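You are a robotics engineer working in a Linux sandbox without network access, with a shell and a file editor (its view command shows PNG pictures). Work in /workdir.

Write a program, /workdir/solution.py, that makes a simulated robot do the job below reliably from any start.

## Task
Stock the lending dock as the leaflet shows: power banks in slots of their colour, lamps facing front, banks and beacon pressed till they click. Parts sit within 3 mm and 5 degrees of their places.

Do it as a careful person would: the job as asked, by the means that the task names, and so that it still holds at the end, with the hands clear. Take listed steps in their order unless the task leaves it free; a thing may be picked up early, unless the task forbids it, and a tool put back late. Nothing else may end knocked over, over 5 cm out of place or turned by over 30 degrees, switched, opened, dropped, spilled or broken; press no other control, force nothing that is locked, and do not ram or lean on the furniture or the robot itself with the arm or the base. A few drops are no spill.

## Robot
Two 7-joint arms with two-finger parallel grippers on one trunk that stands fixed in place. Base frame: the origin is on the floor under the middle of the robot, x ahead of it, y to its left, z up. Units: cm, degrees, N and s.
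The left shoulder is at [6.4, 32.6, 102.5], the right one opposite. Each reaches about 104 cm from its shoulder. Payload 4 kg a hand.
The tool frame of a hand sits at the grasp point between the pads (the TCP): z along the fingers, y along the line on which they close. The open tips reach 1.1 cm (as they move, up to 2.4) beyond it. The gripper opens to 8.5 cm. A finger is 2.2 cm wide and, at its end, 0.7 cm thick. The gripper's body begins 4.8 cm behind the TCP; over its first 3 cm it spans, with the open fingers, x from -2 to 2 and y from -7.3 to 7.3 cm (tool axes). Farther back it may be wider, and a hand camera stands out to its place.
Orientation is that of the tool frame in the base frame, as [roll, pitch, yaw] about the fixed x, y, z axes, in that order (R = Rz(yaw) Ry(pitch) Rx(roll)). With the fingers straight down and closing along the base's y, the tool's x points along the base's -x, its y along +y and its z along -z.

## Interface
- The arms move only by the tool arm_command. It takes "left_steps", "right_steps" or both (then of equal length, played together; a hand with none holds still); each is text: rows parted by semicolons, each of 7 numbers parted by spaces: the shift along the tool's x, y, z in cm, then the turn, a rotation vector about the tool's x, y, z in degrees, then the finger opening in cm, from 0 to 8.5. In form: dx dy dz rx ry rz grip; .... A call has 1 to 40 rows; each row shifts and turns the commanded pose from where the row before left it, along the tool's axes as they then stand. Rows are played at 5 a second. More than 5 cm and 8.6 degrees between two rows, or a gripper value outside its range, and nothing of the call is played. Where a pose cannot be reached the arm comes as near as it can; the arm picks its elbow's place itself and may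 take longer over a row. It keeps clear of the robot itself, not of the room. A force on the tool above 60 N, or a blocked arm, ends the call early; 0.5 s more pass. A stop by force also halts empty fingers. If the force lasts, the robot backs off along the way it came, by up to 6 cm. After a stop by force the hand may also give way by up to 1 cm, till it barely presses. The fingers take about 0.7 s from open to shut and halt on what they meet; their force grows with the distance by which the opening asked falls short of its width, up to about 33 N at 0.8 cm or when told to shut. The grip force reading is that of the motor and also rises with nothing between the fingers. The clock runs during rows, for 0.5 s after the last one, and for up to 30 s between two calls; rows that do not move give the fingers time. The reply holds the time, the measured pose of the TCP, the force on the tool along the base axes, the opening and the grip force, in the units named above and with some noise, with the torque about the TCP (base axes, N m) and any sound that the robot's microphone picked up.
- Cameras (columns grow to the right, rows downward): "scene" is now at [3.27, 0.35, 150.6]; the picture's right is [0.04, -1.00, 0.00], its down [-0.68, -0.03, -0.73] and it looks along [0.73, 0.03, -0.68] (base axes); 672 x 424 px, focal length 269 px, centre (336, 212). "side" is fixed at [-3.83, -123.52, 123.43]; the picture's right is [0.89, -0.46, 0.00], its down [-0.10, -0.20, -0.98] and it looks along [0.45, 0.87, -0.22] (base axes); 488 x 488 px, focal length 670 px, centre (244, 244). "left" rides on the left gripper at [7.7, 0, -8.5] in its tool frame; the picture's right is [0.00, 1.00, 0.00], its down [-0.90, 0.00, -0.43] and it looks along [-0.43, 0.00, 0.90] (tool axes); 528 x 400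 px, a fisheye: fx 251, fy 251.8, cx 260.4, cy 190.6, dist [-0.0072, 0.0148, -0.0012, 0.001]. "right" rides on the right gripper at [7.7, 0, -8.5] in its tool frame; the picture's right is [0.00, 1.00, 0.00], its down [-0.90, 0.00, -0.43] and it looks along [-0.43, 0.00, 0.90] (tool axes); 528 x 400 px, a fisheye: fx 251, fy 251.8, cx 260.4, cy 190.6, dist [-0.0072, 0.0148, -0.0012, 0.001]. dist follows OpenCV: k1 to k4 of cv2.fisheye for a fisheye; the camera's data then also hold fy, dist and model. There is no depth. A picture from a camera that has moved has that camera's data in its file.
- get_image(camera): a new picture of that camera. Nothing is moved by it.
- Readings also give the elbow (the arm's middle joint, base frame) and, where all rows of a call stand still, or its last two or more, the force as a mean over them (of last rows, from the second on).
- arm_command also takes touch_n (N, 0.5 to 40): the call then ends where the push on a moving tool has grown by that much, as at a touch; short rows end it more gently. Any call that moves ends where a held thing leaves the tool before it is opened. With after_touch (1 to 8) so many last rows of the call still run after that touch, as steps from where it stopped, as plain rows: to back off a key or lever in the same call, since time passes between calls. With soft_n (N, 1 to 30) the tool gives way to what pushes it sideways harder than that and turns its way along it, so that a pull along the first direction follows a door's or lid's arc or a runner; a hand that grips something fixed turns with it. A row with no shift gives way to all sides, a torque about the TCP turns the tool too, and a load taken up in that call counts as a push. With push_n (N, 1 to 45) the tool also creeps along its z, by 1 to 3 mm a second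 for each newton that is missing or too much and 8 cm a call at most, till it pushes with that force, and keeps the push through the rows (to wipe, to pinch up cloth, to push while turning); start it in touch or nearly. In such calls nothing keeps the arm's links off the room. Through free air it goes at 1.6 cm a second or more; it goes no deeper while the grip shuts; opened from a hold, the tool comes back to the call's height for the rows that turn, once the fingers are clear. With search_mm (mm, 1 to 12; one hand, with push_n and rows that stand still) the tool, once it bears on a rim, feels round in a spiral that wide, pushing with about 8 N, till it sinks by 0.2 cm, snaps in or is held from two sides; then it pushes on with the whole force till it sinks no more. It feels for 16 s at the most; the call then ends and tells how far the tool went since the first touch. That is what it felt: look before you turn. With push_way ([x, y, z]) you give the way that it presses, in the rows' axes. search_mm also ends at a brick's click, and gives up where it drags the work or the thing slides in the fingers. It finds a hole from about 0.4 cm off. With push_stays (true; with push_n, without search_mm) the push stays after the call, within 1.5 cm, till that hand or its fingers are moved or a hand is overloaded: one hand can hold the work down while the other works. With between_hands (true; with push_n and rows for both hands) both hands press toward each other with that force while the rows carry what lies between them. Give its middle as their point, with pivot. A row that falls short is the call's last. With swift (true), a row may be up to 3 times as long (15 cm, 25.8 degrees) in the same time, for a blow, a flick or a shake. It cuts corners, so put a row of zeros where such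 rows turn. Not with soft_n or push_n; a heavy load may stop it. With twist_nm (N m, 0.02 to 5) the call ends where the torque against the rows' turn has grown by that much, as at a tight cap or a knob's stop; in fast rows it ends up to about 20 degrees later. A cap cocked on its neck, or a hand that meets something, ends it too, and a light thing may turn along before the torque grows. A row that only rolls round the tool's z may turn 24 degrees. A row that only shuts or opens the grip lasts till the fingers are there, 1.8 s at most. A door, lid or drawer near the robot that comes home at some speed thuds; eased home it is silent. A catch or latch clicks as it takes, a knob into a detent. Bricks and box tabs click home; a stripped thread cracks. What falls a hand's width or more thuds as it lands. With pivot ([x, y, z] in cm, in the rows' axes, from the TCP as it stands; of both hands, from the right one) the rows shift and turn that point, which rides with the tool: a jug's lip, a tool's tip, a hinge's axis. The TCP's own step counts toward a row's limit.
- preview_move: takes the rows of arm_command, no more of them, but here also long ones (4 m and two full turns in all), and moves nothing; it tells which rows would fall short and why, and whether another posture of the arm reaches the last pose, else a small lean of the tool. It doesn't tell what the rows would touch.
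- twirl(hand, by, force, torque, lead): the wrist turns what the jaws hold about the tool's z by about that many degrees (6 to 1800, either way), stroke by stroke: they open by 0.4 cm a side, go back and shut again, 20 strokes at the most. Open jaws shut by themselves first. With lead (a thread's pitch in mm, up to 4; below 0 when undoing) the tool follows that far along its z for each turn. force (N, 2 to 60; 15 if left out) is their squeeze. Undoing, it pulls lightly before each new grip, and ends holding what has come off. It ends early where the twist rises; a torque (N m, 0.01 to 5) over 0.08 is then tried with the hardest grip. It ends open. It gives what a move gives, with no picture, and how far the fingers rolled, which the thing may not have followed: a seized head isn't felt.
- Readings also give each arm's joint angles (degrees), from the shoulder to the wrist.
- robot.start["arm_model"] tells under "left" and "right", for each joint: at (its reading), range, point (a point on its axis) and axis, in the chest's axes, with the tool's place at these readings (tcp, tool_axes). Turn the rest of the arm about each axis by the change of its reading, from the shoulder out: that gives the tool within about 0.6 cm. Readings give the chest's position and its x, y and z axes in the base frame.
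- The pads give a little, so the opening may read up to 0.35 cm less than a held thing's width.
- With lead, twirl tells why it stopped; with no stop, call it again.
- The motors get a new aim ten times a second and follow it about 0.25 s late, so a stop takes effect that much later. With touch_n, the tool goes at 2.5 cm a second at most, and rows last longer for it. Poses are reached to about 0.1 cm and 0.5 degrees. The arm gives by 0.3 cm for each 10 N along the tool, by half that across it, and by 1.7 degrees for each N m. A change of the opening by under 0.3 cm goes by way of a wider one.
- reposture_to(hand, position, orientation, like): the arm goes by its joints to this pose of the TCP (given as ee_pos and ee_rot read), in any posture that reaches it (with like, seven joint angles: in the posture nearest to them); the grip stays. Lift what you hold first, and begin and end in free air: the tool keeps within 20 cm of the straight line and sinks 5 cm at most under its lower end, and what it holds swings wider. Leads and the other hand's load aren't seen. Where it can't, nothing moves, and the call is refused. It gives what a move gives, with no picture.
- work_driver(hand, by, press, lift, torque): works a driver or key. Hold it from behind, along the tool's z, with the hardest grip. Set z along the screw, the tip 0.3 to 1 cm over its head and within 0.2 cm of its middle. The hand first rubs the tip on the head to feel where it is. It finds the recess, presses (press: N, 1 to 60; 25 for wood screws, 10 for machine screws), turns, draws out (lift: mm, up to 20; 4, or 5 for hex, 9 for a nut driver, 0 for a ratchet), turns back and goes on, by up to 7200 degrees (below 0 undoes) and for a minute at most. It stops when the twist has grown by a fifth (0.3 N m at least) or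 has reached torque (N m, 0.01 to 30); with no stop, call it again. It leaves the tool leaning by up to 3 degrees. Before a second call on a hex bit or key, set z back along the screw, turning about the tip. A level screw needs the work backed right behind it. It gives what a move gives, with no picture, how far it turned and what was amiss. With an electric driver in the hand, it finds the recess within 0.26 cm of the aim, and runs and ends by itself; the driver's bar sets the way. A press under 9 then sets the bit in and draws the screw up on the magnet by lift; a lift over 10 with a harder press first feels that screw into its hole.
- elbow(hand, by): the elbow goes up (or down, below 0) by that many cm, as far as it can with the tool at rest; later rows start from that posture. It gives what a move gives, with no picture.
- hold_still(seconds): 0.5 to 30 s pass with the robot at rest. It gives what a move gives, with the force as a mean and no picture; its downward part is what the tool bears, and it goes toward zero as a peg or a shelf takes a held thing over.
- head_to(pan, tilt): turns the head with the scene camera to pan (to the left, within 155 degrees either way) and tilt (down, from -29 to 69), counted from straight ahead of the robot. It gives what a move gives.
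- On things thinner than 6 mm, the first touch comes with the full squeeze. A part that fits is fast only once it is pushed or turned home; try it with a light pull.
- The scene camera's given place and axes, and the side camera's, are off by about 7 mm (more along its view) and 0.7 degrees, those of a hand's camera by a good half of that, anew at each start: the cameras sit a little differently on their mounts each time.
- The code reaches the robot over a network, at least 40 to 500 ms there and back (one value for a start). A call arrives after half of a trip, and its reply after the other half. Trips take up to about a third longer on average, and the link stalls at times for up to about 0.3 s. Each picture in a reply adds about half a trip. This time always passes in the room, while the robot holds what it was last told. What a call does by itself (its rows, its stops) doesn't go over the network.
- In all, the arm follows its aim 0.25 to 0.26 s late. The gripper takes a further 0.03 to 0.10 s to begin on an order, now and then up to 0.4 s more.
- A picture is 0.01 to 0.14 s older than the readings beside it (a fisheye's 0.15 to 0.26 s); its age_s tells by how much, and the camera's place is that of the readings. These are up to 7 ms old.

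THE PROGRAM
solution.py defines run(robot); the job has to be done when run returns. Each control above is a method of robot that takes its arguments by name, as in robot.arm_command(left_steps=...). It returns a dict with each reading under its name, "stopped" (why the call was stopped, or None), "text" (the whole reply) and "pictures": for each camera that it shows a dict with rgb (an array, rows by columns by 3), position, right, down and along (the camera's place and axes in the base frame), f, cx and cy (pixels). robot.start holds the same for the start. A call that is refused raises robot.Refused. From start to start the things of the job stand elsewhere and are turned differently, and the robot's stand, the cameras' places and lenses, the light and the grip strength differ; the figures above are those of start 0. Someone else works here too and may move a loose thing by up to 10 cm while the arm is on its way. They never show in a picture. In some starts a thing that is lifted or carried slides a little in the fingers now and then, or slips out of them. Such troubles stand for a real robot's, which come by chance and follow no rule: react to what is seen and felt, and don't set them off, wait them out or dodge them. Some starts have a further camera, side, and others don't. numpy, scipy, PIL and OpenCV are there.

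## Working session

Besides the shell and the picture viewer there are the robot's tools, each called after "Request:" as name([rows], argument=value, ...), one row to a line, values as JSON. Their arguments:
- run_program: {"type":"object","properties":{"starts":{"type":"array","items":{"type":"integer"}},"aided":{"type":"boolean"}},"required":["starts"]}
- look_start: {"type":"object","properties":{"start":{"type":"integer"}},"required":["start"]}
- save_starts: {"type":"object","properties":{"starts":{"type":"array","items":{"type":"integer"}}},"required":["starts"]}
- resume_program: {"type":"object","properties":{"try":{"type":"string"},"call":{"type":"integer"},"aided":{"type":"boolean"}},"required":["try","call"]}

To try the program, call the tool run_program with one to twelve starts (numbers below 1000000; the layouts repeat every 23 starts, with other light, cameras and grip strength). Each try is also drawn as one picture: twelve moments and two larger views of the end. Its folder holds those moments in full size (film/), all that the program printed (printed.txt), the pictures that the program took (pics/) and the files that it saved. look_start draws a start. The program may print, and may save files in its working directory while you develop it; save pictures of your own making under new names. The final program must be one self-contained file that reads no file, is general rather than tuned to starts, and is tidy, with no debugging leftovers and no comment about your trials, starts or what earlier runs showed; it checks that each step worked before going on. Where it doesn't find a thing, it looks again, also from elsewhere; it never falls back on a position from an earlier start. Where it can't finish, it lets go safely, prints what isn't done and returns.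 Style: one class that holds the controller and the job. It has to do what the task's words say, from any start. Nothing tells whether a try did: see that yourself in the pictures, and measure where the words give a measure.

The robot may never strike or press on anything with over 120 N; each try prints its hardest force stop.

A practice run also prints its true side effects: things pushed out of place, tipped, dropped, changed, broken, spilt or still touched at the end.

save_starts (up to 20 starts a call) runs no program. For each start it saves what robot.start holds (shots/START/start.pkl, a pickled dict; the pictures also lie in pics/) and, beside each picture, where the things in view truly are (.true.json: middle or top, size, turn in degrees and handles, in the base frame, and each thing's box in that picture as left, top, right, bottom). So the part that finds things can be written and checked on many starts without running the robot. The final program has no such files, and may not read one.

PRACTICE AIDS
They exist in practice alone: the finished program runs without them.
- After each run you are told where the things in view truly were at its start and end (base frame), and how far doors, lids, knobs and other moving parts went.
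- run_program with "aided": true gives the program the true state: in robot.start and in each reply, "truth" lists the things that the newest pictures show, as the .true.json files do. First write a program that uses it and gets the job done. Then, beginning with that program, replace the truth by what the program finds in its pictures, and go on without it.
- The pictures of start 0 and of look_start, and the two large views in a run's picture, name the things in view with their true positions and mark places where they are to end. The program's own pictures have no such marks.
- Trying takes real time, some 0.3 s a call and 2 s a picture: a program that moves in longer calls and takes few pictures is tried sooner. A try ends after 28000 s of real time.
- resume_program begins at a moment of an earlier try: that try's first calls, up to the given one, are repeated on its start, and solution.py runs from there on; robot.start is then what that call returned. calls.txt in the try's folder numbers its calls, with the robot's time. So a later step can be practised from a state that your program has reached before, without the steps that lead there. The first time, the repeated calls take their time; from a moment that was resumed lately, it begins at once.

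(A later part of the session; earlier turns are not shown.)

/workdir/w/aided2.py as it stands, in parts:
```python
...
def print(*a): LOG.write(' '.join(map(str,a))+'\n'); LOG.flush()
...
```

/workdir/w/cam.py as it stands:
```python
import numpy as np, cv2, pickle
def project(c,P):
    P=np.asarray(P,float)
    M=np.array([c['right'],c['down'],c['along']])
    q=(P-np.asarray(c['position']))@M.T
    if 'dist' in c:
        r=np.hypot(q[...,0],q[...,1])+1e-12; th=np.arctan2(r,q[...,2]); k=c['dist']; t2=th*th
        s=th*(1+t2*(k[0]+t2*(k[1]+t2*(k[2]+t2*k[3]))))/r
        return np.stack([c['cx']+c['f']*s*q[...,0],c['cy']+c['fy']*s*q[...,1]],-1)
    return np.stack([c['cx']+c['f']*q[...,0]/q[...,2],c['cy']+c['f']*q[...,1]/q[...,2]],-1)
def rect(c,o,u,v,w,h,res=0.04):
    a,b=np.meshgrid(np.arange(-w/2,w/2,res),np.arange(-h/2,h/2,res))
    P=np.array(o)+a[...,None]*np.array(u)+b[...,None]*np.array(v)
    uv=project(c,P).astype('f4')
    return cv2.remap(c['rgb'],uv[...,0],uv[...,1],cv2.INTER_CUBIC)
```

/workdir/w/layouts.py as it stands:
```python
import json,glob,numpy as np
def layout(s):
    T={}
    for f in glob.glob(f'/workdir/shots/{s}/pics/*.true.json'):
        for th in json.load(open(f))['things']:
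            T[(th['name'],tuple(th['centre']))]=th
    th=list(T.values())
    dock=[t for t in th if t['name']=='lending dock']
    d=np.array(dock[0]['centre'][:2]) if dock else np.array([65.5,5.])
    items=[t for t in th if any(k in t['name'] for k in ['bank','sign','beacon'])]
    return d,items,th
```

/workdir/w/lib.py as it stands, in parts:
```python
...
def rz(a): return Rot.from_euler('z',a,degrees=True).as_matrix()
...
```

View /workdir/w/a.png

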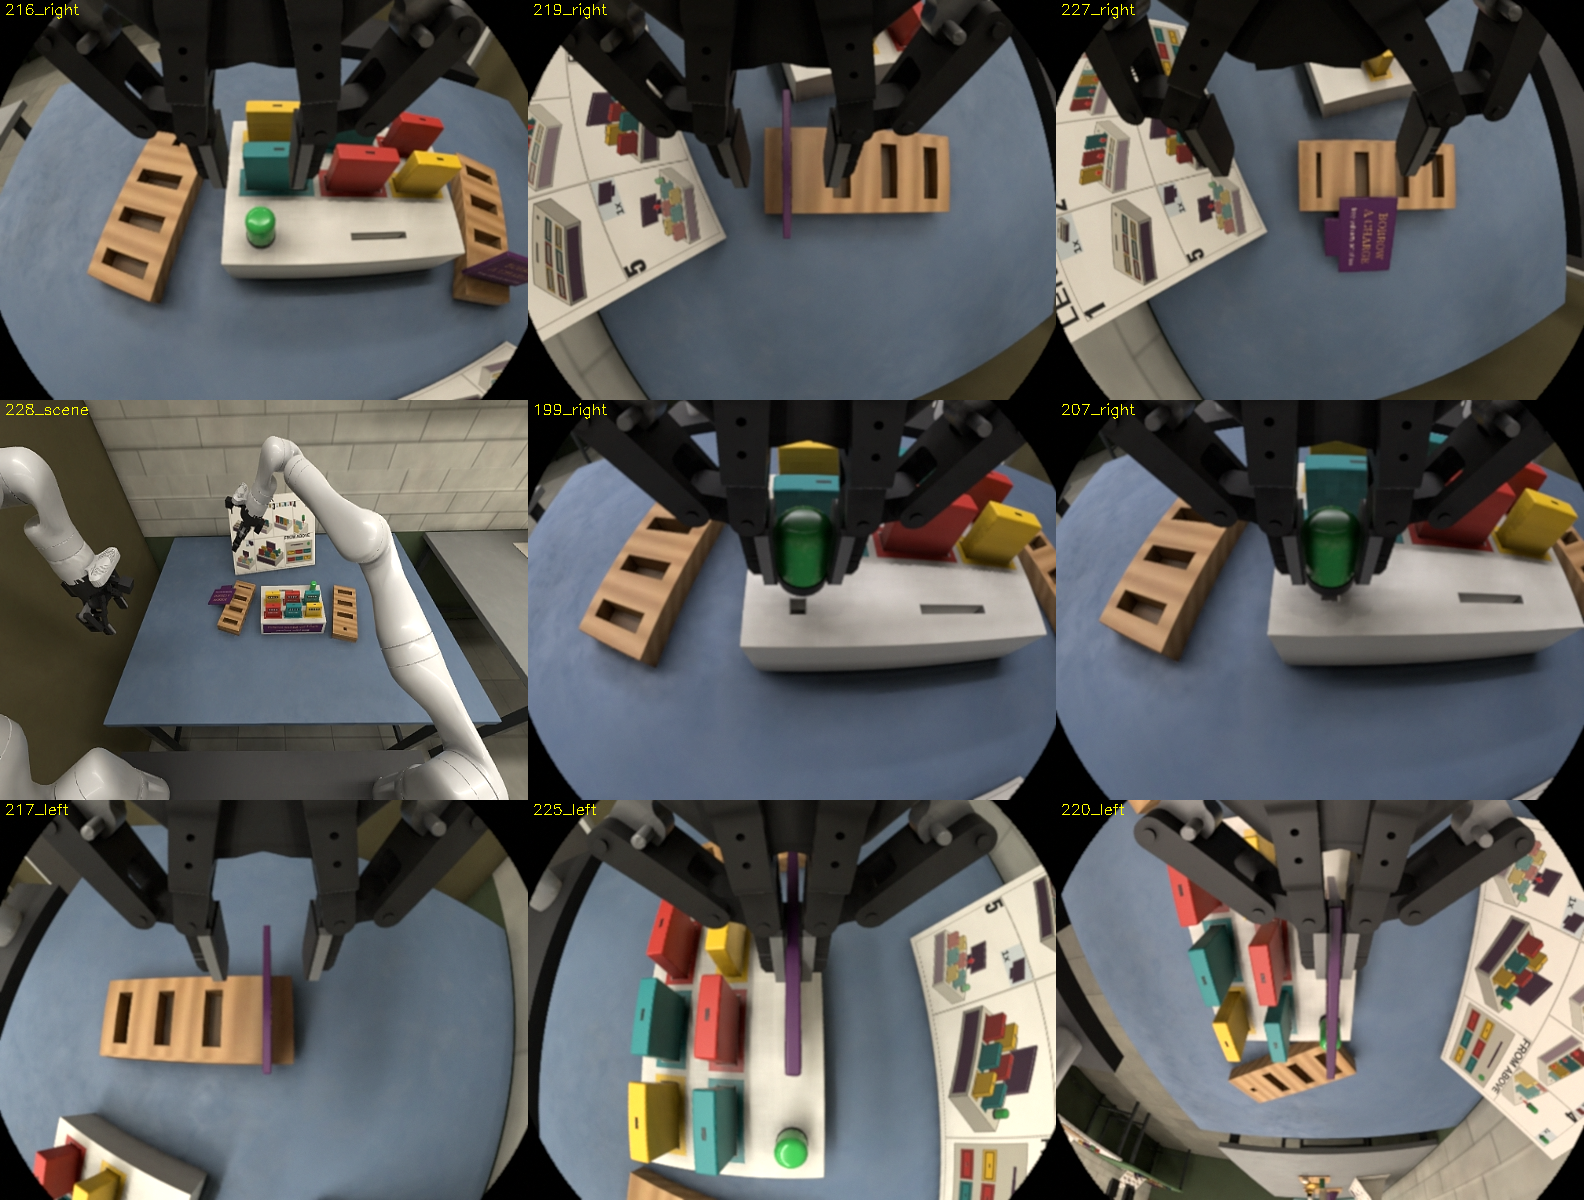

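```bash
cd /workdir; cat > w/data.py <<'EOF'
import sys,glob,pickle,re; sys.path.insert(0,'/workdir/w')
from cam import *
from layouts import layout
def shots(run):
    out=[]
    for f in sorted(glob.glob(f'/workdir/runs/{run}/shot_*.pkl')):
        r,now=pickle.load(open(f,'rb')); cam=list(r['pictures'])[0]
        out.append((cam,r['pictures'][cam],r.get('truth'),now))
    return out
RUNS=[0,2,6,7,8,9,14,18,20,21]
EOF
cat > w/col.py <<'EOF'
from data import *
from lib import rz
import matplotlib
EOF
cat > w/col.py <<'EOF'
from data import *
from lib import rz
acc={}
for s in RUNS:
    sh=shots(f'008_start{s}'); d,items,th=layout(s)
    L=[t for x in sh for t in x[2] if t['name']=='leaflet']
    print(s,d,[(np.round(np.array(t['centre'][:2])-d,1),t['yaw']) for t in L[:1]+L[-1:]],end=' ')
    for k,(cam,c,tr,now) in enumerate(sh[:9]):
        def at(P):
            uv=np.round(project(c,P)).astype(int).reshape(-1,2); h,w=c['rgb'].shape[:2]
            ok=(uv[:,0]>=0)&(uv[:,0]<w)&(uv[:,1]>=0)&(uv[:,1]<h)
            return c['rgb'][uv[ok,1],uv[ok,0]].astype(float)
        w=np.median(at([[d[0]+a,d[1]+b,81] for a in (3,4,-7.5,-2.5) for b in range(-10,11,2)]),0)
        if k in (0,1,5): print(cam,w,end='')
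        def add(n,P):
            v=at(P)
            if len(v): acc.setdefault((n,cam=='scene'),[]).append(np.median(v,0)/w)
        for t in items:
            R=rz(t['yaw']); n=t['name'].split()[0]
            add(n+' top',[np.array([*t['centre'][:2],t['foot_top_z'][1]-(0.0 if n not in('ready','dock') else 1.5)])+R@[a,0,0] for a in ((-2,-1.5,1.5,2) if n!='ready' else (-0.3,0.3))])
            if n not in('ready','dock'): add(n+' low',[np.array([*t['centre'][:2],81])+R@[a,0,0] for a in (-1,0,1)])
        for t in th:
            if 'rack' in t['name']: add('wood',[np.array([*t['centre'][:2],77.2])+rz(t['yaw'])@[a,b,0] for a in (-4,4) for b in range(-10,11,2)])
        add('table',[[d[0]-16,d[1]+b,74] for b in range(-10,11,2)])
        if cam!='scene':
          for n,y in (('yellow',8),('red',0),('teal',-8)): add(n+' frame',[[d[0]+0.2+a,d[1]+y+b,81] for a in (-1.3,1.3) for b in (-2,-1,0,1,2)])
    print()
for k in sorted(acc):
    v=np.array(acc[k],'f4'); hsv=cv2.cvtColor(v[None],cv2.COLOR_RGB2HSV)[0]
    h=hsv[:,0]; h=np.where(h>330,h-360,h)
    print(k,'H',np.round(np.percentile(h,[10,25,50,75,90])),'S',np.round(np.percentile(hsv[:,1],[10,25,50,75,90]),2),'V',np.round(np.percentile(hsv[:,2],[10,50,90]),2))
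EOF
cd w; python3 col.py
```

```text
0 [65.5  5. ] [(array([31.1, 12.7]), -105.0), (array([31.1, 12.7]), -105.0)] scene [180. 173. 157.]left [162. 172. 164.]right [150.5 149.  132. ]
2 [70.5  5. ] [(array([ 26.4, -12.4]), -93.0), (array([ 26.4, -12.4]), -93.0)] scene [171.  161.5 144. ]left [171.5 162.5 145.5]right [158.5 148.  130. ]
6 [ 70.5 -10. ] [(array([28.7, -9.6]), -107.0), (array([28.7, -9.6]), -107.0)] scene [175.5 163.  145. ]left [164. 158. 142.]right [143.5 136.  123. ]
7 [60.5  0. ] [(array([32.8, -6.9]), -86.0), (array([32.8, -6.9]), -86.0)] scene [175.5 167.  151. ]left [181.5 175.  158. ]right [153.5 149.  144.5]
8 [55.5  0. ] [(array([32.4,  2.4]), -75.0), (array([32.4,  2.4]), -75.0)] scene [164.  159.5 144.5]left [167.  159.5 145.5]right [135.5 131.  118.5]
9 [ 60.5 -10. ] [(array([34.,  7.]), -82.0), (array([34.,  7.]), -82.0)] scene [171.  159.5 124. ]left [172.  163.5 145.5]right [163.5 155.5 140.5]
14 [65.5 -5. ] [(array([32.1, -4.8]), -94.0), (array([32.1, -4.8]), -94.0)] scene [128.  116.5 101. ]left [179.  177.5 164. ]right [153.  141.5 127. ]
18 [70.5 10. ] [(array([23. ,  9.8]), -86.0), (array([23. ,  9.8]), -86.0)] scene [184. 176. 161.]left [170. 163. 149.]right [144. 138. 123.]
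20 [ 55.5 -10. ] [(array([ 31.8, -12.6]), -97.0), (array([ 31.8, -12.6]), -97.0)] scene [116. 112. 105.]left [156. 152. 144.]right [139.  134.  125.5]
21 [ 70.5 -10. ] [(array([35.6, -3.9]), -84.0), (array([35.6, -3.9]), -84.0)] scene [171. 172. 163.]left [182.  169.5 152. ]right [156.5 149.  136.5]
('dock top', False) H [218. 287. 291. 309. 319.] S [0.12 0.35 0.45 0.53 0.56] V [0.16 0.29 0.38]
('dock top', True) H [274. 291. 296. 303. 312.] S [0.34 0.4  0.5  0.55 0.56] V [0.26 0.3  0.4 ]
('ready top', False) H [ 26. 122. 130. 133. 134.] S [0.09 0.47 0.59 0.63 0.68] V [0.11 0.45 0.8 ]
('ready top', True) H [ 40. 115. 126. 130. 133.] S [0.39 0.43 0.58 0.63 0.66] V [0.56 0.67 0.83]
('red frame', False) H [1. 2. 3. 4. 9.] S [0.06 0.12 0.39 0.66 0.71] V [0.76 0.8  0.89]
('red low', False) H [ 3.  4.  5.  7. 10.] S [0.49 0.62 0.72 0.74 0.78] V [0.4  0.51 0.64]
('red low', True) H [-1.  3.  5.  7. 17.] S [0.41 0.49 0.63 0.75 0.78] V [0.35 0.49 0.61]
('red top', False) H [-1.  2.  3.  4.  4.] S [0.41 0.58 0.68 0.75 0.76] V [0.49 0.83 0.96]
('red top', True) H [-2.  2.  3.  9. 54.] S [0.24 0.49 0.65 0.72 0.74] V [0.41 0.73 0.86]
('table', False) H [215. 216. 217. 217. 218.] S [0.28 0.29 0.3  0.31 0.31] V [0.66 0.7  0.76]
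('table', True) H [215. 216. 216. 217. 219.] S [0.32 0.33 0.33 0.34 0.36] V [0.64 0.65 0.77]
('teal frame', False) H [183. 184. 185. 187. 190.] S [0.03 0.11 0.31 0.58 0.65] V [0.62 0.7  0.85]
('teal low', False) H [ 97. 180. 183. 185. 188.] S [0.15 0.36 0.56 0.65 0.69] V [0.22 0.36 0.49]
('teal low', True) H [181. 182. 184. 189. 195.] S [0.3  0.46 0.61 0.66 0.7 ] V [0.32 0.43 0.53]
('teal top', False) H [183. 184. 186. 187. 188.] S [0.31 0.47 0.61 0.73 0.76] V [0.13 0.61 0.8 ]
('teal top', True) H [185. 185. 186. 214. 249.] S [0.31 0.39 0.6  0.69 0.74] V [0.3  0.59 0.68]
('wood', False) H [28. 29. 30. 32. 35.] S [0.37 0.41 0.44 0.47 0.49] V [0.51 0.61 0.72]
('wood', True) H [ 28.  32.  34.  93. 211.] S [0.23 0.31 0.4  0.42 0.46] V [0.38 0.58 0.76]
('yellow frame', False) H [43. 45. 46. 47. 47.] S [0.09 0.23 0.54 0.69 0.77] V [0.74 0.94 1.02]
('yellow low', False) H [36. 41. 45. 46. 46.] S [0.63 0.72 0.79 0.82 0.84] V [0.52 0.68 0.88]
('yellow low', True) H [21. 38. 44. 46. 46.] S [0.65 0.71 0.77 0.84 0.85] V [0.62 0.73 0.82]
('yellow top', False) H [46. 47. 47. 48. 48.] S [0.39 0.67 0.78 0.82 0.85] V [0.48 1.02 1.14]
('yellow top', True) H [ 23.  46.  47.  48. 107.] S [0.15 0.46 0.73 0.79 0.9 ] V [0.43 0.95 1.07]
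```

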